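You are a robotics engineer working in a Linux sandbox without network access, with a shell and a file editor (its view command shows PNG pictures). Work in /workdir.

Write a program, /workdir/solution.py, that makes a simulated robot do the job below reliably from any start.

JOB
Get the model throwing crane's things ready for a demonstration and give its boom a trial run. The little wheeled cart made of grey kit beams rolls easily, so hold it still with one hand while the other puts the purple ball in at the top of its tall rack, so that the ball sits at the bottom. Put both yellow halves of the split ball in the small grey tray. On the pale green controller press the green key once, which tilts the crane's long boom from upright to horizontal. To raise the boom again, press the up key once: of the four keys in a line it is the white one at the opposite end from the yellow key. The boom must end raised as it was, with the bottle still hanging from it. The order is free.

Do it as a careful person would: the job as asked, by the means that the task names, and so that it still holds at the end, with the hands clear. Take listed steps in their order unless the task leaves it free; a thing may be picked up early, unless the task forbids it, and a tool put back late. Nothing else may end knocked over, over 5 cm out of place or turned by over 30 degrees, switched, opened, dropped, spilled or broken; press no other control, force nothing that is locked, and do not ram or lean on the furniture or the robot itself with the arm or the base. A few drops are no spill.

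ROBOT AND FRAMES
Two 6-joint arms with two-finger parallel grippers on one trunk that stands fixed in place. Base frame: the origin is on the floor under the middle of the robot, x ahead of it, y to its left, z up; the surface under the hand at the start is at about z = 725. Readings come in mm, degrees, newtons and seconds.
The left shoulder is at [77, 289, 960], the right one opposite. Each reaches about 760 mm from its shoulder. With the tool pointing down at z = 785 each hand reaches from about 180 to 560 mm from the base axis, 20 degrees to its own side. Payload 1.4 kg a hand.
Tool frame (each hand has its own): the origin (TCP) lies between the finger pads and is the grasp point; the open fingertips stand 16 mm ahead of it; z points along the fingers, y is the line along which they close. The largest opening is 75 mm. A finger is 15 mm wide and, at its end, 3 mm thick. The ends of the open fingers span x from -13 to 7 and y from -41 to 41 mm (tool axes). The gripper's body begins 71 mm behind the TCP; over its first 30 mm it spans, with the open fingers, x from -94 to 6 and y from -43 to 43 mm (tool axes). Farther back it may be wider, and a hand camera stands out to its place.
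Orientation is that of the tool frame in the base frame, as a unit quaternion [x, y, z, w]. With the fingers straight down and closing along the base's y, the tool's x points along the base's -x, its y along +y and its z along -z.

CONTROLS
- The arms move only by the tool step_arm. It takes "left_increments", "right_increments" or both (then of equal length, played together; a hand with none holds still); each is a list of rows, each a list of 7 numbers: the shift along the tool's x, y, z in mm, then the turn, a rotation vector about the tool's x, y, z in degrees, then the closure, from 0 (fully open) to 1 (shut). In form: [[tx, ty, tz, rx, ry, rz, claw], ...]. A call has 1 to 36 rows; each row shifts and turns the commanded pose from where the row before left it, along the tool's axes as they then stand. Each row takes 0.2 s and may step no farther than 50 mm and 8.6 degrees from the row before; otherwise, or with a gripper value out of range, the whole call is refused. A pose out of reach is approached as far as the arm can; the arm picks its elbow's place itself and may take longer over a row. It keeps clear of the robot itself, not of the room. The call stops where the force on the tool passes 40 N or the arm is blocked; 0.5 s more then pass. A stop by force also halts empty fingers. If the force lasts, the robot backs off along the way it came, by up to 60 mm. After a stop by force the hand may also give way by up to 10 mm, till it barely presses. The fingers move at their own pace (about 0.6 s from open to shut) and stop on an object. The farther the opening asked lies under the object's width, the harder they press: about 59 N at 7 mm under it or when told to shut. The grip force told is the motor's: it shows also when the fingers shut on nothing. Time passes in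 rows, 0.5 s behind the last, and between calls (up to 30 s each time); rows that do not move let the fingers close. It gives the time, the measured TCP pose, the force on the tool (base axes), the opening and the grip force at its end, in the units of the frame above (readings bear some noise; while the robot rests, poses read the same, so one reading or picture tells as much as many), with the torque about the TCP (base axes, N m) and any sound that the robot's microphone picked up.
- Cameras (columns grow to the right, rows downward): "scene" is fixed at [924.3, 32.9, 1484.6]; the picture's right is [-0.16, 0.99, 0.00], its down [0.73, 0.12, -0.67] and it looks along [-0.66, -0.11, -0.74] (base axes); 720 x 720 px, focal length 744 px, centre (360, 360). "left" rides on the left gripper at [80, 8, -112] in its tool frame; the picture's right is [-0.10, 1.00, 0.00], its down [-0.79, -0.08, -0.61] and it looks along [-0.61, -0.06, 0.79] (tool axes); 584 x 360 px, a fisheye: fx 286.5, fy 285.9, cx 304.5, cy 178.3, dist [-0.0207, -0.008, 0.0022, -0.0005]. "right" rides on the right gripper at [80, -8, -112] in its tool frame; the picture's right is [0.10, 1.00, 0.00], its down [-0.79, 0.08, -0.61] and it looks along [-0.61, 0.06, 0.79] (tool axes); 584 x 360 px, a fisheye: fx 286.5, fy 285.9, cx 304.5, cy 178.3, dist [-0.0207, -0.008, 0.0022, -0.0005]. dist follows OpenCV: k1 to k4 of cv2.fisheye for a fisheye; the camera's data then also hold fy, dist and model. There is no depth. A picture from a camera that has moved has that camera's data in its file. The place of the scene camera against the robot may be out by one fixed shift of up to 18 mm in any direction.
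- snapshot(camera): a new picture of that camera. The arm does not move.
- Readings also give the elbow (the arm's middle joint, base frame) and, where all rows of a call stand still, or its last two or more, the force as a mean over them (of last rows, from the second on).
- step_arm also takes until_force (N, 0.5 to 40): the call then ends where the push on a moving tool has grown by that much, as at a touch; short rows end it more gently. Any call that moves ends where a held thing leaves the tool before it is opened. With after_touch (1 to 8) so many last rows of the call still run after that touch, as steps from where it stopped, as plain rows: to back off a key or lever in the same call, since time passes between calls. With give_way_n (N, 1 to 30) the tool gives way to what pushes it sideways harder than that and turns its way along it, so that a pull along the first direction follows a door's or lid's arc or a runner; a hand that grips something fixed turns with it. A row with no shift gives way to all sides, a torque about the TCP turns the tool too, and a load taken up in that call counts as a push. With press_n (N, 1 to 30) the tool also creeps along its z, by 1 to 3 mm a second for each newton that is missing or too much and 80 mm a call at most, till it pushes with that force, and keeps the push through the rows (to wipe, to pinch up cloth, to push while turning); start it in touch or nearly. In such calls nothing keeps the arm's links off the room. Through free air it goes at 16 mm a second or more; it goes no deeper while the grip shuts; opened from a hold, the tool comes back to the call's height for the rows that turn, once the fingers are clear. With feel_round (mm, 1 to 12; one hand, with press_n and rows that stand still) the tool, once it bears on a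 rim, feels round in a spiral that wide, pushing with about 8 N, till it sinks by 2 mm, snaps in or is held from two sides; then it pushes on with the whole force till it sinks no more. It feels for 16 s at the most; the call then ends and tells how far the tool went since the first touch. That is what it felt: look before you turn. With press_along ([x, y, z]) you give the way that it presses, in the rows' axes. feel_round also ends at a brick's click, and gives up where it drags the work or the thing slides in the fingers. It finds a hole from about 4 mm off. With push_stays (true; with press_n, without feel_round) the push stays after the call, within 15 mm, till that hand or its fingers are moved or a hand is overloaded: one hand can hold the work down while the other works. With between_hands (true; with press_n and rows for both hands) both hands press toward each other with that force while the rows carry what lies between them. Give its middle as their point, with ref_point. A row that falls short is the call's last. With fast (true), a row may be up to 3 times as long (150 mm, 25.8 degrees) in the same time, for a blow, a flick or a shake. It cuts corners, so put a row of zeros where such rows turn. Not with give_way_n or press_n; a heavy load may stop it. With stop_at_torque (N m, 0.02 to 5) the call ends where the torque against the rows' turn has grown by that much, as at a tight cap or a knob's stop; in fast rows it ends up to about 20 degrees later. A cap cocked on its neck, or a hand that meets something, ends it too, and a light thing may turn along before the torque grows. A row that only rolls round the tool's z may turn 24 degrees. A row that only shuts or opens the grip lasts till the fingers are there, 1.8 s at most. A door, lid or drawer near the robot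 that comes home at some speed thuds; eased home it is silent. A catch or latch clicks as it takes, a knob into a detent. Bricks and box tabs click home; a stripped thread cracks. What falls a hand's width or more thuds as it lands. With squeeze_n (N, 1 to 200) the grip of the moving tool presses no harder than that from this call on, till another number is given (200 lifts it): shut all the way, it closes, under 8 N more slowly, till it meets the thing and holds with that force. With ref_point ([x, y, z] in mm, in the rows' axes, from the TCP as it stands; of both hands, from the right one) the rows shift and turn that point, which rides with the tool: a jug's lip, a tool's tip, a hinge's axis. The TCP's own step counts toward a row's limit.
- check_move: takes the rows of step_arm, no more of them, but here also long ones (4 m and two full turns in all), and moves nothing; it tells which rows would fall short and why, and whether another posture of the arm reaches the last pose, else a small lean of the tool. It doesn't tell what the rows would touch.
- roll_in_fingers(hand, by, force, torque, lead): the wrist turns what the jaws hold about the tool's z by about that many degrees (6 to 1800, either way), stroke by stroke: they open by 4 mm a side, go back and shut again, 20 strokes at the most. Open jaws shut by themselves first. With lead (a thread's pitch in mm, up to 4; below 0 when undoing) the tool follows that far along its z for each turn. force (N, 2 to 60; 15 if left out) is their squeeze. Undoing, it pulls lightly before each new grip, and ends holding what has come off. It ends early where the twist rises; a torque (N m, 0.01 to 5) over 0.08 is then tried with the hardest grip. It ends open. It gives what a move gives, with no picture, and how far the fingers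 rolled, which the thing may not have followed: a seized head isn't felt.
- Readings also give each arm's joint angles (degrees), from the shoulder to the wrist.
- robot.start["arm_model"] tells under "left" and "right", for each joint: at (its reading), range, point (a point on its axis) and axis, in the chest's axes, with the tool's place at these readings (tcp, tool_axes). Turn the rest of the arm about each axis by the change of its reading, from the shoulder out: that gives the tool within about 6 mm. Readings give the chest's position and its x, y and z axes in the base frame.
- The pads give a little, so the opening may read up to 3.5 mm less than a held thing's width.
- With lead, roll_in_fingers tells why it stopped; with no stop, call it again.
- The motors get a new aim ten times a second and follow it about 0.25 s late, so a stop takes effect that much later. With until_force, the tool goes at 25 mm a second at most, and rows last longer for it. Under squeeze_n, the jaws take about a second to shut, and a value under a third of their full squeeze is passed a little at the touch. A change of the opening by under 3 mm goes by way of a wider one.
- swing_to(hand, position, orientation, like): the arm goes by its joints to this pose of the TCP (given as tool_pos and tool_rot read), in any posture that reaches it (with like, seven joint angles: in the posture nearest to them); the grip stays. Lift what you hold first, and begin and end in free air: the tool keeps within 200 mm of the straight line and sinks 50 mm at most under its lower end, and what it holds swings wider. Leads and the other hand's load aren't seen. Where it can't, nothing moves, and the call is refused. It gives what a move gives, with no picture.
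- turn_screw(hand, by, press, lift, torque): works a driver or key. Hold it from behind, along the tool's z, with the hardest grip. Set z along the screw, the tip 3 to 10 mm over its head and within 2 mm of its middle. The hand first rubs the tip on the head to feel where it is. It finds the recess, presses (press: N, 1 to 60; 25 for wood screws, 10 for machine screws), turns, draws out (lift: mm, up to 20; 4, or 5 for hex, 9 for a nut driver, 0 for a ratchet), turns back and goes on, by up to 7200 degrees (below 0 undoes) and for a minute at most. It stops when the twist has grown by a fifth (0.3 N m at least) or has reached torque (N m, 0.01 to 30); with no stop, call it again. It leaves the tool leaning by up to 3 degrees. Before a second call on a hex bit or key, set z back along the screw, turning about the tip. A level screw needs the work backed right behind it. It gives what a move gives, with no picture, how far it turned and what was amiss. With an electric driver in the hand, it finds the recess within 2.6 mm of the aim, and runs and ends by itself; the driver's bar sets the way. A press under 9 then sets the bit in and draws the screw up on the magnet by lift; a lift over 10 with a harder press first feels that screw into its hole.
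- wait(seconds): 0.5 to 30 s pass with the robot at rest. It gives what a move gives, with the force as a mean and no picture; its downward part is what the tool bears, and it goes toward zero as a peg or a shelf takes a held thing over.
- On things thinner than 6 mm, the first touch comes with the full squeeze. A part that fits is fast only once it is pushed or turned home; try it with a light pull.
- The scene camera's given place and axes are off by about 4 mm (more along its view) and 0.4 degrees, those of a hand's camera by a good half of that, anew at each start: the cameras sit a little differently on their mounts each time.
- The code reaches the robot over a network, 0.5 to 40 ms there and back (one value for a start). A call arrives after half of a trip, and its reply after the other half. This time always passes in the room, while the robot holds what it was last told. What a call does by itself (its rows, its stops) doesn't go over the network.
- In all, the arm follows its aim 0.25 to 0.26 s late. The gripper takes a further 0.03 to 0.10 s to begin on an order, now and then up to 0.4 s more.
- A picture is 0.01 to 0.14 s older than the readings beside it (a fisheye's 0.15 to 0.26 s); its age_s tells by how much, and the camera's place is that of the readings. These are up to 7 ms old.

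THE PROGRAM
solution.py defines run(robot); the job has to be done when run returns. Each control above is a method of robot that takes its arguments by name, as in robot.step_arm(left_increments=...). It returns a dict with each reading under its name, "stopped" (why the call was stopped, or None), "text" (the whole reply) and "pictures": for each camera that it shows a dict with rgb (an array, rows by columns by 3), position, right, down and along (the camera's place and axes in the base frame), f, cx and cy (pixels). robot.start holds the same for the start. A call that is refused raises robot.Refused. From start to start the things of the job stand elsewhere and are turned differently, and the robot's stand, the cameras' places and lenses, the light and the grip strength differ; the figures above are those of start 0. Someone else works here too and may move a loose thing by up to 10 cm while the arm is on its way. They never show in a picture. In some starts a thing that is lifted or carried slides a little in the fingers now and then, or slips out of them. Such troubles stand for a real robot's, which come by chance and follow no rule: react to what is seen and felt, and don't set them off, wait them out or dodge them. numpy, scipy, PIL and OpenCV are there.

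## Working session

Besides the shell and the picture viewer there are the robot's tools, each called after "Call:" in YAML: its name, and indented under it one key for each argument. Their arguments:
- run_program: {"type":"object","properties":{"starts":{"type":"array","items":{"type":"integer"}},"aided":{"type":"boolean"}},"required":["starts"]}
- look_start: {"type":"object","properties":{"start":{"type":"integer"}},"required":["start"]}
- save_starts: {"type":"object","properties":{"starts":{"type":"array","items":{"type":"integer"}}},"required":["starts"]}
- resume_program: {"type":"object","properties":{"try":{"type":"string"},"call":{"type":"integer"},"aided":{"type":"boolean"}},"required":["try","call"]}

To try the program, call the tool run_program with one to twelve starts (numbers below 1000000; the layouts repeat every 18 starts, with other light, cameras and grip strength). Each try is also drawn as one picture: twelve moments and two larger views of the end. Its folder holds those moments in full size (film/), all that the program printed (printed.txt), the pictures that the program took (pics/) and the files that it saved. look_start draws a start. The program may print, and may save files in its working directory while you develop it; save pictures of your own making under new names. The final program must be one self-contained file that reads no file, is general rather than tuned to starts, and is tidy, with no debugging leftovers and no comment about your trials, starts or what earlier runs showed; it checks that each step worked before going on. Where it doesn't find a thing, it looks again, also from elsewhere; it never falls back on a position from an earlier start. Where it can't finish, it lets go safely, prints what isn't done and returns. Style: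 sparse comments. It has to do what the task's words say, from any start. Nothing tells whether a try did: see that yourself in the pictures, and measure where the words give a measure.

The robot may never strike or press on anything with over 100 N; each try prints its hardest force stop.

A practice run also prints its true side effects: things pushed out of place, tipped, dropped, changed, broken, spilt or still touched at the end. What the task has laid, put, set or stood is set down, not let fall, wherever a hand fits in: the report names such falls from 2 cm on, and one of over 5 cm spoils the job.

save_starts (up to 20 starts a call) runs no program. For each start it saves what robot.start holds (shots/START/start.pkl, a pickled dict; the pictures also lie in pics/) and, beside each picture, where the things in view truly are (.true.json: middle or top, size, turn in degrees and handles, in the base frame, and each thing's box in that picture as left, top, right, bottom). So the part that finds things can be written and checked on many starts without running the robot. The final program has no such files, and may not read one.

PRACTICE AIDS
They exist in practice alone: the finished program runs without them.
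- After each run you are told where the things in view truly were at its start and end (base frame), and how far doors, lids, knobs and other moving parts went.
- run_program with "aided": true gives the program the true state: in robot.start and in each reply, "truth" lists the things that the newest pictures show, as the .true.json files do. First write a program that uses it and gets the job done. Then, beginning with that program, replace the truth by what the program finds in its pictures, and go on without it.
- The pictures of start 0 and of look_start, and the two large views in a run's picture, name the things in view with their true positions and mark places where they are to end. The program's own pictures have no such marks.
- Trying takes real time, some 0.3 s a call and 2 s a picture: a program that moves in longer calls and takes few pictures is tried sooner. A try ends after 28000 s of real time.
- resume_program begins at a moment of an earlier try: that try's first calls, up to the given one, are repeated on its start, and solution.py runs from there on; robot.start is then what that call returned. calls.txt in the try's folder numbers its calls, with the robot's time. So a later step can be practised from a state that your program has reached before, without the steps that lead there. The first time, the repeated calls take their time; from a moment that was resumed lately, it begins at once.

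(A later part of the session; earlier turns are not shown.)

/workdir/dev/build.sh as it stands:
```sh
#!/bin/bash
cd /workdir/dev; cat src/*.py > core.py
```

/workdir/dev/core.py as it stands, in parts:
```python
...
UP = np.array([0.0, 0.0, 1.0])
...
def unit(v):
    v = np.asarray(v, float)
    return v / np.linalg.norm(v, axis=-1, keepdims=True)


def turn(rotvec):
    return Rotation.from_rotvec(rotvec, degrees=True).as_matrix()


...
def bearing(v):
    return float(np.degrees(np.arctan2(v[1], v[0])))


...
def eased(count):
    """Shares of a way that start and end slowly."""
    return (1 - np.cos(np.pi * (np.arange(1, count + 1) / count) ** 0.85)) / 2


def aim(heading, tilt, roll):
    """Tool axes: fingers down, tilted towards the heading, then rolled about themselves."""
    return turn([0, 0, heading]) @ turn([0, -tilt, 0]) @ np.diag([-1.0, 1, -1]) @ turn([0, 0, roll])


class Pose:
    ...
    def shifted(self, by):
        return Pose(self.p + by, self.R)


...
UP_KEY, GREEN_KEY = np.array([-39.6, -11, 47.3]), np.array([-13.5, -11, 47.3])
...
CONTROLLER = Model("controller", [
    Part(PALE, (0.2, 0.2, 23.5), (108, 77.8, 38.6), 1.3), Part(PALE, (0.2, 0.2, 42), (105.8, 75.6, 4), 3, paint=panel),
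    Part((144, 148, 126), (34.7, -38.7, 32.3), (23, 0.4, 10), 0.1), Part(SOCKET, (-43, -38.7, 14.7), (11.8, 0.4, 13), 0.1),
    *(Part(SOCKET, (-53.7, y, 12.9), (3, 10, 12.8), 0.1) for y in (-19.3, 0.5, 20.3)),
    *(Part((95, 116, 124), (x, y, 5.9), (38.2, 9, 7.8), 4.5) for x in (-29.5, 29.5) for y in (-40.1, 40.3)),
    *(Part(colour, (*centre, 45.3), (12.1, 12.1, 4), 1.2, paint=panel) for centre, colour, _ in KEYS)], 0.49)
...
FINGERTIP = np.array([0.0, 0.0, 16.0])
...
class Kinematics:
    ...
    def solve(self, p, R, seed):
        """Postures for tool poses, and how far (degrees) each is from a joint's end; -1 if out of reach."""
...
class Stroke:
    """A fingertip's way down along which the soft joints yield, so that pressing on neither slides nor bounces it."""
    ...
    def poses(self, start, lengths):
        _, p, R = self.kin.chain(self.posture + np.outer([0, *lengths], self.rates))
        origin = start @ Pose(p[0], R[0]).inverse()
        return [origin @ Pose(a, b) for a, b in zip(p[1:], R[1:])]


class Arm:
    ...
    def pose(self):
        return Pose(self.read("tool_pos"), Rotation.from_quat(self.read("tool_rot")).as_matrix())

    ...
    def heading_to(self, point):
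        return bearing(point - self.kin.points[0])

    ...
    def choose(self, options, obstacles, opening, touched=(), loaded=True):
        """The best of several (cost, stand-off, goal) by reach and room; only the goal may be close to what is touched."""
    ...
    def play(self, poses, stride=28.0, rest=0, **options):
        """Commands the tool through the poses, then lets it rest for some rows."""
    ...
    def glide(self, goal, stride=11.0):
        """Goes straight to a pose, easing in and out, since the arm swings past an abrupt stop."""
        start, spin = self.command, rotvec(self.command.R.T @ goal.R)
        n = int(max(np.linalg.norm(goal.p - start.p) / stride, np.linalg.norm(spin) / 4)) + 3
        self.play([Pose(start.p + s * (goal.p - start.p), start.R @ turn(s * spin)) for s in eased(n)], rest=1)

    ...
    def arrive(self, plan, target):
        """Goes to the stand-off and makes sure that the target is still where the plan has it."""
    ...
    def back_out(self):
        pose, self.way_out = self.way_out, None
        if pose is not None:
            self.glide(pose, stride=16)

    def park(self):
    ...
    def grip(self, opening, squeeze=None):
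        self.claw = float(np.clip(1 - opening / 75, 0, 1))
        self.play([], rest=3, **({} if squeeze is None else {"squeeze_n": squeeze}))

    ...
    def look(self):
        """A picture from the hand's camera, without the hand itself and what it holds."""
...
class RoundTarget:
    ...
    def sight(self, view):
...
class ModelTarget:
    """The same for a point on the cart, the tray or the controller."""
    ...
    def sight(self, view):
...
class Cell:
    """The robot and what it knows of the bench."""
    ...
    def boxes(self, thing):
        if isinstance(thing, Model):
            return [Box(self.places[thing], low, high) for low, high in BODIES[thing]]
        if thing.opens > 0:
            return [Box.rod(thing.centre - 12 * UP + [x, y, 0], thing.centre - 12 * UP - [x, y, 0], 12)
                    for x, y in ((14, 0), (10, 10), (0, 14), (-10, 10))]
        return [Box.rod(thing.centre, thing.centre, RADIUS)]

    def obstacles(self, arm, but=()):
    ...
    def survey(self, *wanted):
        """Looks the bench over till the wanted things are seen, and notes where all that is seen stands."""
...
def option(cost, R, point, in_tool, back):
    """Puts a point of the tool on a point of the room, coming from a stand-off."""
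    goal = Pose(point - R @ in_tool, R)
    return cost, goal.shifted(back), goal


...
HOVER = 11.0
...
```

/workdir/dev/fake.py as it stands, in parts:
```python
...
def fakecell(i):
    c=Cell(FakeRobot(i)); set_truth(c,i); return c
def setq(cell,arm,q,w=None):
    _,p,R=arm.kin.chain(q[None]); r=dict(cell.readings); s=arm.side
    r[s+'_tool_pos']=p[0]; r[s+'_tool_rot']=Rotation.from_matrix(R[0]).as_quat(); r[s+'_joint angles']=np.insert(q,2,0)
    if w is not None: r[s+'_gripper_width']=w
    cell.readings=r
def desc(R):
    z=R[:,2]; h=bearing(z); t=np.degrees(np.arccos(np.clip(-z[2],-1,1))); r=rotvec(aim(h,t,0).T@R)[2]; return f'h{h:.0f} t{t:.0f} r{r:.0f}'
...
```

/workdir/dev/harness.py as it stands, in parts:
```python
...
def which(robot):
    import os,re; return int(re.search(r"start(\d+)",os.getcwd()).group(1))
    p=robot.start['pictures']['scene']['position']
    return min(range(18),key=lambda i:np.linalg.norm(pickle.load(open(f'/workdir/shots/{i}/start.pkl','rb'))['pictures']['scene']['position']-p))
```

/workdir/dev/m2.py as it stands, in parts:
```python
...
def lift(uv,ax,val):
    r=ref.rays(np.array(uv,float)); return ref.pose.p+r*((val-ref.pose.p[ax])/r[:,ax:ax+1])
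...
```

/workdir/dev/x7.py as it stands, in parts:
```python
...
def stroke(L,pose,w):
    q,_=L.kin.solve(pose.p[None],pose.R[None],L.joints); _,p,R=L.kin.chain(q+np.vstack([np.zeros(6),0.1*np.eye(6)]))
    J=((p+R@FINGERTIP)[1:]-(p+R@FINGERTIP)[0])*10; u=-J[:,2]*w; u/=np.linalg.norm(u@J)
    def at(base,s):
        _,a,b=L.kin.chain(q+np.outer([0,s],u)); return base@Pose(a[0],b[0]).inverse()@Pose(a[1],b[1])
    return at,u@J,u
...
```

```bash
cd /workdir/dev; cat src/e_opts.py src/d_cell.py; cat x10.py; cat t56.py t57.py t58.py
```

```text
# ---------------------------------------------------------------- ways to reach things

POST, POST_LEAN, POST_IN_TOOL = np.array([-54.5, -30.5, 78.0]), turn([3.1, 0, 0]), np.array([-3.0, 0.0, 4.0])
MOUTH = np.array([0.0, 0.0, 197.0])


def option(cost, R, point, in_tool, back):
    """Puts a point of the tool on a point of the room, coming from a stand-off."""
    goal = Pose(point - R @ in_tool, R)
    return cost, goal.shifted(back), goal


def plan_look(cell, arm, spot):
    """Where the hand's camera sees a spot of the bench past the fingertips and the cart."""
    options, screens = [], cell.boxes(CART) if CART in cell.places else []
    for heading, tilt, roll, gap in itertools.product(range(-60, 61, 20), range(0, 61, 15), range(-90, 91, 45), (170, 250, 340)):
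        _, pose, _ = option(0, aim(arm.heading_to(spot) + heading, tilt, roll), spot, gap * Z, 0)
        sight = np.linspace(spot, pose(arm.mount.p), 12)
        hidden = sum((box.distance(sight) < 25).mean() for box in screens)
        options.append((0.02 * tilt + 0.01 * gap + 5 * hidden, pose, pose))
    return arm.choose(options, cell.obstacles(arm), arm.opening)


def plan_pick(cell, arm, thing):
    options, ahead = [], arm.heading_to(thing.centre)
    if thing.opens:
        ways = itertools.product(range(-120, 121, 8), range(-10, 51, 5), range(-20, 21, 10))
    else:
        ways = itertools.product(range(-90, 41, 13), range(0, 46, 9), range(-120, 121, 15))
    for heading, tilt, roll in ways:
        R = aim(ahead + heading, tilt, roll)
        if abs(R[2, 1]) < (0.2 if thing.opens >= 0 else 0.05):
            cost = abs(tilt - 8) * (0.08 if thing.opens < 0 else 0.02) + 30 * R[2, 1] ** 2
            options.append(option(cost, R, thing.centre, thing.in_tool, 30 * UP - 55 * R[:, 2]))
    return arm.choose(options, cell.obstacles(arm, but=[thing, BENCH]), 72, cell.boxes(thing) + [BENCH])


def free_spot(cell):
    """A place for the ball that both hands reach, with room around it."""
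    obstacles, ways = cell.obstacles(cell.left, but=[cell.ball, BENCH, "arm"]), []
    for x, y in itertools.product((430, 480, 530, 580), range(-160, 81, 40)):
        ball = Round(np.array([x, y, TABLE + RADIUS]), 0, 1)
        room = min(box.distance(ball.centre) for box in obstacles) - RADIUS
        if room > 10:
            ways.append((100 / room + sum(plan_pick(cell, arm, ball).cost for arm in cell.arms), ball))
    if not ways:
        raise Trouble("no free spot for the ball")
    return min(ways, key=lambda way: way[0])[1]


def plan_stow(cell, arm, half, picked):
    """Where in the tray the half goes, leaning little from how it lay when it was picked."""
    options, tray = [], cell.places[TRAY]
    for heading, tilt, roll in itertools.product(range(-120, 121, 10), range(-5, 46, 5), (-20, 0, 20)):
        R = aim(arm.heading_to(tray.p) + heading, tilt, roll)
        lean = np.degrees(np.arccos(np.clip(R[2] @ picked.R[2], -1, 1)))
        for slot in np.array([(x, 0, 6.0 if half.opens < 0 else 31.0) for x in (-31, 31)]):
            crowding = sum(max(0, 56 - np.linalg.norm((slot - at)[:2])) for at in cell.stowed)
            cost = 0.02 * abs(tilt - 5) + 30 * R[2, 1] ** 2 + (max(0, lean - 12) / 15) ** 2 + 0.3 * crowding
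            options.append(option(cost, R, tray(slot), half.in_tool, 75 * UP - 10 * R[:, 2]))
    return arm.choose(options, cell.obstacles(arm, but=[half, BENCH]), 60, [BENCH], loaded=False)


def plan_hold(cell, arm):
    options, cart = [], cell.places[CART]
    for skew, tilt in itertools.product(range(0, 61, 5), range(50, 76, 5)):
        R = cart.R @ POST_LEAN @ aim(skew, tilt, 0)
        options.append(option(0.03 * skew + 0.05 * abs(tilt - 65), R, cart(POST), POST_IN_TOOL, -80 * R[:, 2]))
    return arm.choose(options, cell.obstacles(arm, but=[CART]), 36, cell.boxes(CART))


def plan_drop(cell, arm):
    options, mouth = [], cell.places[CART](MOUTH)
    for heading, tilt, roll in itertools.product(range(-60, 61, 15), range(0, 41, 8), range(-90, 91, 15)):
        R = aim(arm.heading_to(mouth) + heading, tilt, roll)
        if abs(R[2, 1]) < 0.3 and (tilt or not heading):
            options.append(option(0.02 * tilt + 2 * abs(R[2, 1]), R, mouth, arm.load.in_tool, 65 * UP))
    return arm.choose(options, cell.obstacles(arm), 62)


def plan_press(cell, arm, key):
    """The shut fingers lean so that the camera beside them sees the keys and the display."""
    options, controller = [], cell.places[CONTROLLER]
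    for heading, tilt in itertools.product(range(-25, 26, 5), range(25, 66, 3)):
        R = aim(arm.heading_to(controller(key)) + heading, tilt, 90)
        options.append(option(0.03 * tilt, R, controller(key), FINGERTIP, 65 * UP - 20 * R[:, 2]))
    return arm.choose(options, cell.obstacles(arm, but=[CONTROLLER]), 0, cell.boxes(CONTROLLER))


# ---------------------------------------------------------------- the bench

WORLD = Pose([0, 0, 0])
BENCH = Box(WORLD, (-900, -900, 0), (1500, 900, TABLE))
STAND = [Box(WORLD, (-150, -420, 0), (150, 420, 885)), Box.rod((0, 0, 885), (0, 0, 1400), 45)]
UNSEEN = [Box(WORLD, (440, -900, 0), (1500, 900, 1500)), Box(WORLD, (300, -900, 0), (440, -250, 1150)),
          Box(WORLD, (300, 300, 0), (440, 900, 1150))]
BODIES = {
    CART: [((-59, -40, 0), (49, 44, 163)), ((-22, 26, 160), (18, 35, 178)), ((32, -28, 160), (48, 3, 213)),
           ((-43, 40, 0), (31, 87, 74)), ((-84, 16, 0), (72, 72, 57)), ((-65, -75, 0), (52, -38, 32)),
           ((40, 15, 55), (62, 82, 97))],
    CONTROLLER: [((-56, -45, 0), (56, 45, 47))],
    TRAY: [((-70, -43, 0), (70, -40, 35)), ((-70, 40, 0), (70, 43, 35)),
           ((-70, -43, 0), (-67, 43, 35)), ((67, -43, 0), (70, 43, 35))]}
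SEAT = np.array([0.0, -6.0, 71.0])


def fixtures(controller):
    """What stands around the controller: the crane with its cable and the room that its boom sweeps, and the printer."""
    crane = controller @ Pose([-251, -232, 0], turn([0, 0, 74]))
    cable = controller([(-72, -32, 13), (-121, -132, 80), (-157, -200, 143), (-188, -239, 167)])
    printer = controller @ Pose([380, -61, 0], turn([0, 0, 77]))
    return ([Box(crane, (-260, -62, -200), (420, 62, 260), 8), Box(crane, (-260, -30, 0), (800, 30, 750), 15),
             Box(crane, (-40, -100, 0), (100, 0, 20)), Box(printer, (0, -450, 0), (450, 0, 410), 8)]
            + [Box.rod(a, b, 10) for a, b in zip(cable, cable[1:])])


def in_tray(tray, centre):
    return (np.abs(tray.inverse()(centre) - [0, 0, 15]) < [58, 32, 35]).all()


def in_rack(view, cart):
    """Whether the picture shows the ball at the bottom of the rack."""
    rows, columns = np.nonzero(coloured(view, PURPLE))
    towards = cart(SEAT) - view.pose.p
    gap = np.linalg.norm(np.cross(view.rays(np.c_[columns, rows]), towards), axis=1)
    disc = np.pi * (RADIUS * view.focal[0] / np.linalg.norm(towards)) ** 2
    return (gap < RADIUS + 8).sum() > max(0.08 * disc, 0.85 * (gap < 2.5 * RADIUS).sum())


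class Cell:
    """The robot and what it knows of the bench."""

    def __init__(self, robot):
        self.robot, self.readings = robot, robot.start
        self.arms = self.left, self.right = Arm(self, "left"), Arm(self, "right")
        self.places, self.anchor = {}, None
        self.shift, self.sightings = np.zeros(3), 0
        self.ball, self.racked = None, False
        self.halves, self.stowed, self.hints = [], [], []
        self.reached, self.clicked, self.misses = [], False, 0

    def step(self, **arguments):
        self.readings = self.robot.step_arm(**arguments)
        self.clicked |= "click" in self.readings.get("heard", "")
        return self.readings["stopped"]

    def wait(self, seconds):
        self.readings = self.robot.wait(seconds=seconds)

    def recentre(self, offset):
        """Corrects the scene camera's place, and all that it has shown, by what a hand has seen from close by."""
        self.sightings += 1
        by = offset * [1, 1, 0] / self.sightings
        self.shift = self.shift + by
        self.places = {model: place.shifted(by) for model, place in self.places.items()}
        self.anchor = self.anchor.shifted(by)
        for thing in filter(None, [self.ball, *self.halves]):
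            thing.centre = thing.centre + by

    def carrier(self, name):
        return next((arm for arm in self.arms if arm.load and arm.load.name == name), None)

    def boxes(self, thing):
        if isinstance(thing, Model):
            return [Box(self.places[thing], low, high) for low, high in BODIES[thing]]
        if thing.opens > 0:
            return [Box.rod(thing.centre - 12 * UP + [x, y, 0], thing.centre - 12 * UP - [x, y, 0], 12)
                    for x, y in ((14, 0), (10, 10), (0, 14), (-10, 10))]
        return [Box.rod(thing.centre, thing.centre, RADIUS)]

    def obstacles(self, arm, but=()):
        stowed = [Round(self.places[TRAY](at), 1, 1) for at in self.stowed]
        things = [thing for thing in [*self.places, self.ball, *self.halves, *stowed] if thing and thing not in but]
        boxes = STAND + [box for thing in things for box in self.boxes(thing)]
        boxes += fixtures(self.anchor) if self.anchor else UNSEEN
        if CART not in self.places:
            boxes.append(Box(WORLD, (200, -500, 0), (900, 500, TABLE + 215)))
        if "arm" not in but:
            boxes += (self.right if arm is self.left else self.left).outline()
        return boxes + [BENCH] * (BENCH not in but)

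    def scene(self):
        view = View(self.robot.snapshot(camera="scene")["pictures"]["scene"])
        view.pose = view.pose.shifted(self.shift)
        for arm in self.arms:
            if arm.load:
                view.hide_ball(arm.pose(arm.load.in_tool), RADIUS + 35)
        return view

    def views(self):
        """Pictures for as long as more are wanted: the scene camera's, then the hands' of likely spots and of the rest."""
        yield self.scene()
        for arm in self.arms:
            arm.park()
        yield self.scene()
        for spot in self.hints + [np.array([x, y, TABLE]) for x in (440, 580) for y in (80, -80, -240, 240)]:
            yield from self.looks_at(spot)

    def looks_at(self, spot):
        """A hand camera's picture of a spot, if a hand gets there."""
        plan, arm = min(((plan_look(self, arm, spot), arm) for arm in self.arms), key=lambda way: way[0].cost)
        print("     look", spot, arm.side, round(plan.cost, 1))  # DEV
        if plan.cost < 15:
            arm.travel(plan.posture)
            view = self.aligned(arm.look(), spot)
            arm.park()
            yield view

    def aligned(self, view, spot):
        """Brings a hand camera's picture into line with the scene camera's, by a known thing near the spot."""
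        for model, place in sorted(self.places.items(), key=lambda item: np.linalg.norm(item[1].p - spot)):
            pose, match = model.track(view_for(model, view), place)
            print("     align", model.name, round(match, 2), pose.p - place.p, rotvec(pose.R @ place.R.T))  # DEV
            if match > model.sure + 0.1 and np.linalg.norm(rotvec(pose.R @ place.R.T)) < 9:
                view.pose = place @ pose.inverse() @ view.pose
                break
        return view

    def survey(self, *wanted):
        """Looks the bench over till the wanted things are seen, and notes where all that is seen stands."""
        missing = {*wanted, *(model.name for model in BODIES if model not in self.places)}
        missing -= {arm.load.name for arm in self.arms if arm.load}
        for view in self.views():
            self.hints = []
            for name, note in (*((model.name, partial(self.note_place, model)) for model in BODIES),
                               ("ball", self.note_ball), ("half", self.note_halves)):
                if name in missing or view.dist is None:
                    seen, hints = note(view)
                    missing -= {name} if seen else set()
                    self.hints += hints if name in missing else []
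            self.anchor = self.anchor or self.places.get(CONTROLLER)
            print("   survey", missing, {m.name[:4]: (*p.p[:2].round().astype(int).tolist(), round(p.yaw)) for m, p in self.places.items()}, self.ball and self.ball.centre, self.racked, *[f"{h.centre}{h.opens}" for h in self.halves], "in", *self.stowed)  # DEV
            if not missing:
                return
        raise Trouble("cannot find the " + " and the ".join(sorted(missing)))

    # Each of these returns whether the view has shown its thing, and else where a closer look is worth while.

    def note_place(self, model, view):
        last = self.places.get(model)
        place = model.locate(view_for(model, view), last)
        if place:
            self.places[model] = place
        return place is not None, [last.p] if last else []

    def note_ball(self, view):
        found = find_rounds(view, PURPLE, [0])[:1]
        support = found[0].support if found else 0
        if support < 0.8 and CART in self.places and in_rack(view, self.places[CART]):
            self.ball, self.racked = None, True
        elif support > (0.8 if self.racked else 0.6):
            self.ball, self.racked = found[0], False
        return self.racked or support > 0.6, [ball.centre for ball in found or filter(None, [self.ball])]

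    def note_halves(self, view):
        tray, free = self.places.get(TRAY), 2 - any(arm.load and arm.load.opens for arm in self.arms)
        found = find_rounds(view, GOLD, [1, -1])[:free]
        inside = [half for half in found if tray and in_tray(tray, half.centre)]
        outside = [half for half in found if half not in inside]
        self.halves = [half for half in outside if half.support > 0.55]
        if len(inside) > len(self.stowed) or len(inside) + len(self.halves) == free:
            self.stowed = [tray.inverse()(half.centre) for half in inside]
        del self.stowed[free - len(self.halves):]
        return bool(self.halves) or len(self.stowed) == free, [half.centre for half in outside] + ([tray.p] if tray else [])
from fake import *
import core, harness, time
CFG=[(v,w,24) for w in (2,3.2) for v in (0.85,1.3,2.0,3.0)]
BLOCKS,REPS=6,7
def run(robot):
    c=Cell(robot); c.survey('controller'); L,R=c.left,c.right; R.park(); L.grip(0,40)
    rng=np.random.default_rng(harness.which(robot)); out=[]; t0=time.time()
    clicks=lambda: c.readings.get('heard','').count('click')
    for b in range(BLOCKS):
        key,name=((GREEN_KEY,'level key'),(UP_KEY,'up key'))[b%2]
        L.park(); c.survey('controller')
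        plan=plan_press(c,L,key); target=ModelTarget(CONTROLLER,c.places[CONTROLLER],key); L.arrive(plan,target)
        core.SOFTNESS=np.array([1,1,1,2,0,0]); stroke=Stroke(L,plan.goal.shifted(target.offset)); ahead=unit(plan.goal.R[:,2]*[1,1,0])
        hover=plan.goal.shifted(target.offset+1.5*ahead-HOVER*stroke.way); todo=[CFG[i] for r in range(REPS) for i in rng.permutation(len(CFG))]; n=0
        while todo and n<4*REPS*len(CFG) and time.time()-t0<3000:
            want=rng.uniform(7,14); h=hover.shifted((HOVER-want)*stroke.way)
            L.way_out,*approach=stroke.poses(h,55*(np.r_[0,eased(14)]-1)); L.glide(L.way_out); back=clicks()
            if out and out[-1]['back'] is None: out[-1]['back']=back
            L.play(approach,rest=1); pre=clicks()
            if n%8==0 or n==1: target.sight(L.look())
            n+=1
            miss=plan.goal(FINGERTIP)+target.offset+1.5*ahead-L.pose(FINGERTIP); gap=miss[2]/stroke.way[2]; aside=miss-gap*stroke.way
            if abs(aside@ahead)<1.3 and np.linalg.norm(aside)<4 and gap<HOVER+5 and not pre:
                v,w,depth=cfg=todo.pop(); core.SOFTNESS=np.array([1,1,1,w,0,0]); s2=Stroke(L,plan.goal.shifted(target.offset))
                q0,p0=L.joints,L.pose(FINGERTIP); lag=(L.command(FINGERTIP)-p0)@stroke.way
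                start=h.shifted(-(gap*(s2.way*stroke.way[2]/s2.way[2]-stroke.way))*0)
                L.play(s2.poses(h,np.linspace(0,gap+depth,min(36,int((gap+depth)/v))+1)[1:]))
                t=[x for x in c.readings['truth'] if x['name']==name]; F=turn([0,0,bearing(ahead)])
                out.append(dict(cfg=cfg,clicks=clicks(),now=t[0]['now'] if t else -1,gap=gap,aside=aside@F,dq=L.joints-q0,q=q0,tip=(L.pose(FINGERTIP)-p0)@F,lag=lag,back=None,key=b%2,at=t[0]['centre'] if t else None,way=s2.way@F))
                hover=hover.shifted(.3*(aside+(gap-want)*stroke.way))
            else:
                if pre: print('pre click',gap)
                hover=hover.shifted(aside+(gap-want)*stroke.way)
        L.back_out(); pickle.dump(out,open('keys.pkl','wb'))
    print(len(out))
from fake import *
import glob,sys,collections
O=[dict(o,start=int(f.split('start')[1].split('/')[0])) for r in sys.argv[1:] for f in glob.glob(f'/workdir/runs/{int(r):03d}_*/keys.pkl') for o in pickle.load(open(f,'rb'))]
if __name__=='__main__':
    for cfg in sorted({o['cfg'] for o in O},key=str):
        S=[o for o in O if o['cfg']==cfg]; k=np.array([o['clicks']+(o['back'] or 0) for o in S]); now=np.array([o['now'] for o in S])
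        print(cfg,len(S),'miss',(k==0).sum(),'multi',(k>1).sum(),'back',sum(bool(o['back']) for o in S),'now<1.7',(now<1.7).sum(),'tipx',np.round(np.mean([o['tip'][0]-o['gap']*o['way'][0] for o in S]),1),dict(collections.Counter(o['start'] for o,n in zip(S,k) if n>1)))
from t56 import *
M=[o for o in O if o['clicks']>1]; B=[o for o in O if o['back']]
print(len(O),len(M),len(B), collections.Counter(o['clicks'] for o in M), collections.Counter(o['back'] for o in B))
for cfg in sorted({o['cfg'] for o in O},key=str):
    S=[o for o in O if o['cfg']==cfg]; print(cfg,len(S),'stroke multi',sum(o['clicks']>1 for o in S),'back',sum(bool(o['back']) for o in S))
def feat(o): return dict(gap=o['gap'],ax=o['aside'][0],ay=o['aside'][1],lag=o['lag'],dsh=o['dq'][1],del_=o['dq'][2],dwr=o['dq'][3],d5=o['dq'][4],tipx=o['tip'][0]-o['gap']*o['way'][0],tipy=o['tip'][1],over=-o['tip'][2]+o['gap']*o['way'][2],elb=o['q'][2],wr=o['q'][3],key=o['key'],now=o['now'])
F=[feat(o) for o in O]; m=np.array([o['clicks']>1 for o in O]); b=np.array([bool(o['back']) for o in O])
for k in F[0]:
    x=np.array([f[k] for f in F]); qs=np.quantile(x,[0,.2,.4,.6,.8,1]); idx=np.clip(np.searchsorted(qs,x,'right')-1,0,4)
    print(k.ljust(5),qs,'multi',[int(m[idx==j].sum()) for j in range(5)],'back',[int(b[idx==j].sum()) for j in range(5)])
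for s in sorted({o['start'] for o in O}):
    for k in (0,1):
        S=[o for o in O if o['start']==s and o['key']==k]; print(s,k,len(S),sum(o['clicks']>1 for o in S),sum(bool(o['back']) for o in S),np.mean([o['q'] for o in S],0),np.mean([o['way'] for o in S],0)*10)
from t56 import *
for v in (.85,1.3,2.,3.):
    for lo,hi in((-30,5),(5,12),(12,17),(17,24),(24,40)):
        S=[o for o in O if o['cfg'][0]==v and lo<=o['q'][3]<hi]; print(f"{sum(o['clicks']>1 for o in S)}+{sum(bool(o['back']) for o in S)}/{len(S)}",end='  ')
    print(v)
```

```bash
cd /workdir/dev; cat fake.py; cat t54.py; cat use.sh final.sh; cat harness.py; python3 t57.py 30; python3 t58.py 30
```

```text
from common import *
import core; from core import *
class FakeRobot:
    def __init__(s,i): s.start=load(i)
def set_truth(cell,i):
    T=truth(i); o=off(i); c=T['ball cart'][0]; t=T['scrap tray'][0]
    cell.cart=Pose.flat(*c['centre'][:2],c['yaw'])@Pose([6.5,-8.4,0])
    cell.controller=Pose.flat(640+o[0],30+o[1],-118.5)@Pose([13.5,11,0]); cell.printer=Pose.flat(408+o[0],-292+o[1],-41.3)
    cell.tray=Pose.flat(*t['centre'][:2],t['yaw'])
    cell.places={CART:cell.cart,CONTROLLER:cell.controller,TRAY:cell.tray}; cell.anchor=cell.controller
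    cell.ball=Round(np.array(T['plastic ball'][0]['centre']),0,1); cell.halves=[Round(np.r_[h['centre'][:2],751],1,1) for h in T['half of a split ball']]
def fakecell(i):
    c=Cell(FakeRobot(i)); set_truth(c,i); return c
def setq(cell,arm,q,w=None):
    _,p,R=arm.kin.chain(q[None]); r=dict(cell.readings); s=arm.side
    r[s+'_tool_pos']=p[0]; r[s+'_tool_rot']=Rotation.from_matrix(R[0]).as_quat(); r[s+'_joint angles']=np.insert(q,2,0)
    if w is not None: r[s+'_gripper_width']=w
    cell.readings=r
def desc(R):
    z=R[:,2]; h=bearing(z); t=np.degrees(np.arccos(np.clip(-z[2],-1,1))); r=rotvec(aim(h,t,0).T@R)[2]; return f'h{h:.0f} t{t:.0f} r{r:.0f}'
class Mounts(dict):
    def __missing__(s,k):
        st=load(k[0]); s[k]=find_mount(View(st['pictures'][k[1]]),Pose(st[k[1]+'_tool_pos'],Rotation.from_quat(st[k[1]+'_tool_rot']).as_matrix()),k[1]); return s[k]
MOUNTS=Mounts()
def logview(e,load=None,start=None):
    """masked View of a logged picture"""
    if e['cam']=='scene': return View(e['pic'])
    class R:
        def snapshot(s,camera): return {'pictures':{camera:e['pic']}}
    class C: robot=R(); readings=e['state']
    a=Arm.__new__(Arm); a.cell=C; a.side=e['cam']; a.load=load; a.mount=MOUNTS[start,a.side] if start is not None else a.pose.inverse()@View(e['pic']).pose; return a.look()
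def logpose(e,s=None):
    s=s or e['cam']; st=e['state']; return Pose(st[s+'_tool_pos'],Rotation.from_quat(st[s+'_tool_rot']).as_matrix())

def overlay(v,model,pose,box=None,scale=2):
    u0,v0,u1,v1=box or (0,0,*v.free.shape[::-1]); px=np.stack(np.meshgrid(np.arange(u0,u1,1/scale),np.arange(v0,v1,1/scale)),-1)
    im,gap,_=model.render(pose,v.pose.p,v.rays(px)); pic=gam(lookup(v.rgb,px),.7); free=lookup(v.free,px)>0
    e=cv2.Canny(im.astype(np.uint8),30,60)>0; o=pic.copy(); o[e&free]=(255,0,0); return pic,o
from fake import *
import multiprocessing as mp,sys,time; cv2.setNumThreads(0)
def job(i):
    c=fakecell(i); L,R=c.left,c.right; c.halves=[]
    for b,park in((R,(230,-230,1015)),(L,(230,230,1015))):
        q,_=b.kin.solve(np.array([park],float),aim(0,18,0)[None],b.joints); setq(c,b,q[0])
    t=time.time(); s=free_spot(c); t=time.time()-t
    room=min(b.distance(s.centre) for b in c.obstacles(L,but=[c.ball,BENCH,'arm']))
    return f'{i} {s.centre} room {room:.0f} L{plan_pick(c,L,s).cost:.1f} R{plan_pick(c,R,s).cost:.1f} {t:.0f}s'
with mp.Pool(2) as p:
    for s in p.imap(job,range(18)): print(s,flush=True)
#!/bin/bash
# use.sh module : solution.py runs module.run under the recorder
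/workdir/dev/build.sh
cat > /workdir/solution.py <<F
import sys; sys.path.insert(0,'/workdir/dev')
import harness, $1
def run(robot): harness.wrap_run(robot,$1.run)
F
#!/bin/bash
/workdir/dev/build.sh
grep -v '# DEV$' /workdir/dev/core.py > /workdir/solution.py
python -m py_compile /workdir/solution.py; wc -l /workdir/solution.py
import sys, pickle, contextlib, traceback, time
import numpy as np
np.set_printoptions(precision=1,suppress=True,linewidth=200)
class Rec:
    """robot proxy that logs every call"""
    def __init__(s,robot): s._r=robot; s.start=robot.start; s.Refused=robot.Refused; s.log=[]; s.last=robot.start; s.tag=''; s.calls=[]
    def __getattr__(s,name):
        def call(**kw):
            r=getattr(s._r,name)(**kw)
            if name=='snapshot':
                s.log.append(dict(cam=kw['camera'],tag=s.tag,pic=r['pictures'][kw['camera']],truth=r.get('truth'),call=len(s.calls)+1,state={k:v for k,v in s.last.items() if k not in('pictures','truth','text','arm_model')}))
            elif 'clock' in r:
                s.last=r
                if r['stopped'] or 'sound' in r['text'] or 'heard' in r['text']: print('  !!',len(s.calls)+1,r['stopped'],[l for l in r['text'].split('\n') if not l.startswith(('left_','right_','chest','clock','left j','right j'))])
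            s.calls.append((name,kw,{k:v for k,v in r.items() if k not in('pictures','truth')}))
            return r
        return call
def wrap_run(robot,fn):
    rec=Rec(robot); t=time.time()
    with open('out.txt','w',buffering=1) as f, contextlib.redirect_stdout(f):
        try: fn(rec)
        except Exception: traceback.print_exc(file=f)
        print('real',round(time.time()-t))
    import cv2
    for e in rec.log: e['pic']=dict(e['pic'],rgb=cv2.imencode('.webp',e['pic']['rgb'],[cv2.IMWRITE_WEBP_QUALITY,101])[1])
    pickle.dump(rec.log,open('log.pkl','wb')); pickle.dump(rec.calls,open('calls.pkl','wb'))
    print(open('out.txt').read()[-150:])
def which(robot):
    import os,re; return int(re.search(r"start(\d+)",os.getcwd()).group(1))
    p=robot.start['pictures']['scene']['position']
    return min(range(18),key=lambda i:np.linalg.norm(pickle.load(open(f'/workdir/shots/{i}/start.pkl','rb'))['pictures']['scene']['position']-p))
1137 54 28 Counter({2: 52, 3: 2}) Counter({1: 28})
(0.85, 2, 24) 142 stroke multi 7 back 3
(0.85, 3.2, 24) 142 stroke multi 20 back 5
(1.3, 2, 24) 143 stroke multi 9 back 4
(1.3, 3.2, 24) 142 stroke multi 10 back 2
(2.0, 2, 24) 143 stroke multi 0 back 8
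(2.0, 3.2, 24) 141 stroke multi 6 back 1
(3.0, 2, 24) 142 stroke multi 1 back 2
(3.0, 3.2, 24) 142 stroke multi 1 back 3
gap   [ 1.5  7.9  9.6 11.1 12.7 16. ] multi [11, 7, 12, 13, 11] back [5, 7, 4, 6, 6]
ax    [-1.3 -0.5 -0.2  0.2  0.6  1.3] multi [12, 14, 8, 11, 9] back [4, 6, 5, 6, 7]
ay    [-3.8 -0.6 -0.1  0.3  0.8  3. ] multi [11, 8, 15, 13, 7] back [15, 5, 4, 2, 2]
lag   [-15.2  -1.7   9.6  19.1  28.8  59.9] multi [14, 6, 13, 15, 6] back [2, 7, 7, 5, 7]
dsh   [0.2 0.6 0.7 0.9 1.1 1.8] multi [12, 4, 13, 15, 10] back [0, 1, 6, 10, 11]
del_  [-1.3  0.1  0.4  0.7  1.   2.4] multi [6, 15, 13, 3, 17] back [12, 10, 2, 3, 1]
dwr   [-1.9 -0.8 -0.5 -0.1  0.2  1.6] multi [6, 8, 14, 14, 12] back [1, 1, 8, 5, 13]
d5    [-0.5  0.   0.1  0.2  0.4  1.4] multi [8, 8, 8, 12, 18] back [1, 8, 3, 10, 6]
tipx  [-1.9 -0.5 -0.1  0.3  0.7  2.5] multi [23, 10, 9, 7, 5] back [7, 5, 4, 6, 6]
tipy  [-1.7  0.6  1.1  1.4  2.   4.3] multi [8, 9, 12, 10, 15] back [4, 6, 7, 7, 4]
over  [-0.4  2.   2.4  2.8  3.4  4.4] multi [2, 4, 9, 19, 20] back [5, 1, 10, 5, 7]
elb   [48.8 55.4 59.3 61.3 63.6 70.5] multi [32, 14, 5, 1, 2] back [4, 3, 7, 7, 7]
wr    [-19.5   5.5  10.6  16.7  24.4  32.5] multi [1, 3, 2, 32, 16] back [4, 7, 9, 7, 1]
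key   [0. 0. 0. 1. 1. 1.] multi [0, 0, 37, 0, 17] back [0, 0, 16, 0, 12]
now   [1.2 2.  2.  2.  2.  2. ] multi [0, 0, 0, 0, 54] back [1, 0, 0, 0, 27]
303 0 112 0 6 [ 38.6  66.2  60.    5.4 101.9 -79.5] [-3.9  1.2 -9.1]
303 1 97 3 1 [ 37.2  68.3  55.5   8.8 105.5 -76. ] [-3.7  1.6 -9.1]
304 0 112 2 2 [ 31.8  62.6  63.8  13.1  98.5 -78.8] [-4.5  1.  -8.9]
304 1 56 0 5 [ 30.3  63.2  64.6   9.3 102.3 -74.5] [-4.3  1.4 -8.9]
306 0 112 20 4 [ 31.5  64.   56.9  21.4  96.8 -80.1] [-4.3  1.2 -8.9]
306 1 80 8 1 [ 30.   65.   56.2  19.8 100.4 -76.6] [-4.1  1.6 -9. ]
307 0 112 1 0 [ 32.2  67.3  61.9  -1.   94.9 -88. ] [-4.   0.4 -9.2]
307 1 56 0 0 [ 34.3  71.9  64.3 -18.5 112.2 -80.1] [-3.4  1.6 -9.3]
312 0 112 7 0 [ 26.3  63.   57.4  28.9  99.9 -80.2] [-4.7  0.8 -8.8]
312 1 94 6 1 [ 25.7  65.3  55.4  26.6 107.3 -73.5] [-4.5  1.5 -8.8]
313 0 112 7 4 [ 37.2  62.3  61.3  18.6 101.1 -73.6] [-4.4  1.5 -8.9]
313 1 82 0 4 [ 36.   62.   64.9  11.9 106.3 -69.2] [-4.2  1.9 -8.9]
0+2/51  2+0/68  1+2/52  13+3/52  11+1/61  0.85
1+0/51  0+2/75  0+4/45  11+0/54  7+0/60  1.3
0+0/50  1+6/75  1+1/51  1+1/47  3+1/61  2.0
0+0/50  0+2/73  0+1/50  2+2/51  0+0/60  3.0
```

```bash
cd /workdir/dev; ./build.sh; cat > t59.py <<'F'
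from fake import *
import multiprocessing as mp,sys,time; cv2.setNumThreads(0)
def plan2(cell,arm,key,f,tilts):
    options, controller = [], cell.places[CONTROLLER]
    for heading, tilt in itertools.product(range(-25, 26, 5), tilts):
        R = aim(arm.heading_to(controller(key)) + heading, tilt, 90)
        options.append(option(f(tilt), R, controller(key), FINGERTIP, 65 * UP - 20 * R[:, 2]))
    return arm.choose(options, cell.obstacles(arm, but=[CONTROLLER]), 0, cell.boxes(CONTROLLER))
def job(i):
    c=fakecell(i); L,R=c.left,c.right; c.halves=[]; c.ball=None
    for b,park in((R,(230,-230,1015)),(L,(230,230,1015))):
        q,_=b.kin.solve(np.array([park],float),aim(0,18,0)[None],b.joints); setq(c,b,q[0])
    s=''
    for key in (GREEN_KEY,UP_KEY):
      s+=f'\n{i} '
      for f,tilts in ((lambda t:.03*t,range(25,66,3)),(lambda t:.1*abs(t-58),range(25,72,3)),(lambda t:.1*abs(t-64),range(25,72,3))):
        p=plan2(c,L,key,f,tilts); q=L.kin.solve(p.goal.p[None],p.goal.R[None],p.posture)[0][0]
        s+=f' | {desc(p.goal.R)[:-4]} c{p.cost-f(np.degrees(np.arccos(-p.goal.R[2,2]))):.1f} e{q[2]:.0f} w{q[3]:.0f}'
    return s
with mp.Pool(2) as p:
    for s in p.imap(job,range(18)): print(s,end='',flush=True)
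F
python3 t59.py
```

```text
0  | h-20 t40 c0.0 e66 w11 | h-20 t58 c-0.0 e87 w-26 | h-15 t64 c0.0 e88 w-35
0  | h-8 t43 c0.1 e63 w11 | h-8 t58 c-0.0 e80 w-20 | h-8 t64 c0.0 e84 w-31
1  | h-21 t55 c0.0 e65 w-9 | h-16 t58 c0.0 e64 w-12 | h-16 t64 c0.0 e69 w-24
1  | h-9 t61 c0.2 e61 w-14 | h-9 t58 c0.3 e58 w-8 | h-9 t64 c0.1 e63 w-20
2  | h-21 t55 c0.0 e65 w-9 | h-16 t58 c0.0 e64 w-12 | h-16 t64 c0.0 e69 w-24
2  | h-9 t61 c0.2 e61 w-14 | h-9 t58 c0.3 e58 w-8 | h-9 t64 c0.1 e63 w-20
3  | h-20 t40 c0.0 e66 w11 | h-20 t58 c-0.0 e87 w-26 | h-15 t64 c0.0 e88 w-35
3  | h-8 t43 c0.1 e63 w11 | h-8 t58 c-0.0 e80 w-20 | h-8 t64 c-0.0 e84 w-31
4  | h-20 t40 c0.0 e66 w11 | h-20 t58 c-0.0 e87 w-26 | h-5 t64 c0.0 e80 w-28
4  | h-8 t43 c0.1 e63 w11 | h-8 t58 c-0.0 e80 w-20 | h-3 t64 c0.0 e79 w-27
5  | h-20 t40 c0.0 e66 w11 | h-20 t58 c-0.0 e87 w-26 | h-15 t64 c0.0 e88 w-35
5  | h-8 t43 c0.1 e63 w11 | h-8 t58 c-0.0 e80 w-20 | h-8 t64 c0.0 e84 w-31
6  | h-14 t34 c-0.0 e69 w18 | h-19 t58 c-0.0 e98 w-33 | h-14 t64 c0.0 e99 w-43
6  | h-7 t34 c0.1 e63 w21 | h-7 t58 c-0.0 e92 w-28 | h-7 t64 c0.0 e95 w-39
7  | h-19 t37 c0.0 e66 w16 | h-19 t58 c-0.0 e90 w-27 | h-14 t64 c0.0 e90 w-35
7  | h-7 t40 c0.1 e62 w17 | h-7 t58 c-0.0 e83 w-19 | h-7 t64 c0.0 e86 w-31
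8  | h-20 t40 c0.0 e66 w11 | h-20 t58 c-0.0 e87 w-26 | h-15 t64 c0.0 e88 w-35
8  | h-8 t43 c0.1 e62 w11 | h-8 t58 c-0.0 e80 w-20 | h-8 t64 c0.0 e84 w-31
9  | h-20 t40 c0.0 e67 w11 | h-20 t58 c-0.0 e87 w-26 | h-10 t64 c0.0 e84 w-32
9  | h-8 t43 c0.1 e63 w11 | h-8 t58 c-0.0 e80 w-20 | h-8 t64 c0.0 e84 w-31
10  | h-20 t40 c0.0 e66 w11 | h-20 t58 c-0.0 e87 w-26 | h-15 t64 c0.0 e88 w-35
10  | h-8 t43 c0.1 e63 w11 | h-8 t58 c-0.0 e80 w-20 | h-8 t64 c0.0 e84 w-31
11  | h-21 t55 c0.0 e64 w-9 | h-16 t58 c0.0 e64 w-12 | h-16 t64 c0.0 e69 w-24
11  | h-9 t61 c0.2 e61 w-14 | h-9 t58 c0.4 e58 w-8 | h-9 t64 c0.1 e63 w-20
12  | h-14 t34 c-0.0 e69 w18 | h-19 t58 c-0.0 e99 w-33 | h-4 t64 c-0.0 e94 w-37
12  | h-7 t34 c0.1 e63 w21 | h-7 t58 c-0.0 e92 w-28 | h-2 t64 c0.0 e92 w-36
13  | h-20 t40 c0.0 e66 w11 | h-20 t58 c-0.0 e87 w-26 | h-15 t64 c0.0 e88 w-35
13  | h-8 t43 c0.1 e62 w11 | h-8 t58 c-0.0 e80 w-20 | h-8 t64 c0.0 e84 w-31
14  | h-19 t37 c0.0 e66 w16 | h-19 t58 c-0.0 e90 w-27 | h-14 t64 c0.0 e90 w-35
14  | h-7 t40 c0.1 e62 w17 | h-7 t58 c-0.0 e83 w-19 | h-7 t64 c0.0 e86 w-31
15  | h-20 t52 c0.0 e64 w-4 | h-15 t58 c0.0 e66 w-13 | h-5 t64 c0.2 e60 w-14
15  | h-13 t52 c0.3 e60 w-0 | h-8 t58 c0.1 e61 w-8 | h-8 t64 c0.0 e66 w-20
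16  | h-20 t40 c0.0 e66 w11 | h-20 t58 c-0.0 e87 w-26 | h-15 t64 c0.0 e88 w-35
16  | h-8 t43 c0.1 e62 w11 | h-8 t58 c-0.0 e80 w-20 | h-8 t64 c0.0 e84 w-31
17  | h-20 t40 c0.0 e66 w11 | h-20 t58 c-0.0 e87 w-26 | h-15 t64 c-0.0 e88 w-35
17  | h-8 t43 c0.1 e63 w11 | h-8 t58 c-0.0 e80 w-20 | h-8 t64 c0.0 e84 w-31
```

```bash
cd /workdir/dev; grep -n "def eased" -A3 src/a_geom.py; cat > x11.py <<'F'
from fake import *
import core, harness, time
CFG=['glide','same','quick','wrist']
TILTS=(47,53,59)
REPS=8
def plan2(cell,arm,key,tilt):
    options, controller = [], cell.places[CONTROLLER]
    for heading in range(-25, 26, 5):
        R = aim(arm.heading_to(controller(key)) + heading, tilt, 90)
        options.append(option(0, R, controller(key), FINGERTIP, 65 * UP - 20 * R[:, 2]))
    return arm.choose(options, cell.obstacles(arm, but=[CONTROLLER]), 0, cell.boxes(CONTROLLER))
def run(robot):
    c=Cell(robot); c.survey('controller'); L,R=c.left,c.right; R.park(); L.grip(0,40)
    rng=np.random.default_rng(harness.which(robot)); out=[]; t0=time.time()
    clicks=lambda: c.readings.get('heard','').count('click')
    for b in range(6):
      try:
        key,name=((GREEN_KEY,'level key'),(UP_KEY,'up key'))[b%2]; tilt=TILTS[b%3]
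        L.adrift=True; L.park(); c.survey('controller')
        plan=plan2(c,L,key,tilt); target=ModelTarget(CONTROLLER,c.places[CONTROLLER],key); L.arrive(plan,target)
        core.SOFTNESS=np.array([1,1,1,8,0,0]); lift=Stroke(L,plan.goal.shifted(target.offset))
        core.SOFTNESS=np.array([1,1,1,2,0,0]); stroke=Stroke(L,plan.goal.shifted(target.offset)); ahead=unit(plan.goal.R[:,2]*[1,1,0])
        hover=plan.goal.shifted(target.offset+1.5*ahead-HOVER*stroke.way); todo=[CFG[i] for r in range(REPS) for i in rng.permutation(len(CFG))]; n=0
        while todo and n<3*REPS*len(CFG) and time.time()-t0<3300:
            want=rng.uniform(8,13); h=hover.shifted((HOVER-want)*stroke.way)
            L.way_out,*approach=stroke.poses(h,55*(np.r_[0,eased(14)]-1))
            L.glide(L.way_out) if np.linalg.norm(L.command.p-L.way_out.p)>5 else None
            L.play(approach,rest=1); pre=clicks()
            if n%8==0 or n==1: target.sight(L.look())
            n+=1
            miss=plan.goal(FINGERTIP)+target.offset+1.5*ahead-L.pose(FINGERTIP); gap=miss[2]/stroke.way[2]; aside=miss-gap*stroke.way
            if abs(aside@ahead)<1.3 and np.linalg.norm(aside)<4 and gap<HOVER+5 and not pre:
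                cfg=todo.pop(); end=gap+24
                q0,p0=L.joints,L.pose(FINGERTIP); lag=(L.command(FINGERTIP)-p0)@stroke.way
                down=stroke.poses(h,np.linspace(0,end,int(end/2.6)+1)[1:]); up=stroke.poses(h,np.linspace(end,-55,7)[1:])
                L.play(down+(up if cfg=='same' else []))
                t=[x for x in c.readings['truth'] if x['name']==name]; F=turn([0,0,bearing(ahead)])
                o=dict(cfg=cfg,tilt=tilt,clicks=clicks(),now=t[0]['now'] if t else -1,gap=gap,aside=aside@F,dq=L.joints-q0,q=q0,tip=(L.pose(FINGERTIP)-p0)@F,lag=lag,back=0,key=b%2,at=t[0]['centre'] if t else None,way=stroke.way@F)
                if cfg=='glide': L.glide(L.way_out,stride=16); o['back']=clicks()
                if cfg=='quick': L.play(up); o['back']=clicks()
                if cfg=='wrist': L.play(lift.poses(down[-1],[-10,-22,-34,-46,-58])+[L.way_out],stride=14); o['back']=clicks()
                out.append(o)
                hover=hover.shifted(.3*(aside+(gap-want)*stroke.way))
            else:
                if pre: print('pre click',gap)
                hover=hover.shifted(aside+(gap-want)*stroke.way)
        print(b,tilt,n,len(out),L.joints); L.back_out(); pickle.dump(out,open('keys.pkl','wb'))
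      except Trouble as e: print(b,e)
    print(len(out))
F
./use.sh x11
```

```text
48:def eased(count):
49-    """Shares of a way that start and end slowly."""
50-    return (1 - np.cos(np.pi * (np.arange(1, count + 1) / count) ** 0.85)) / 2
51-
```

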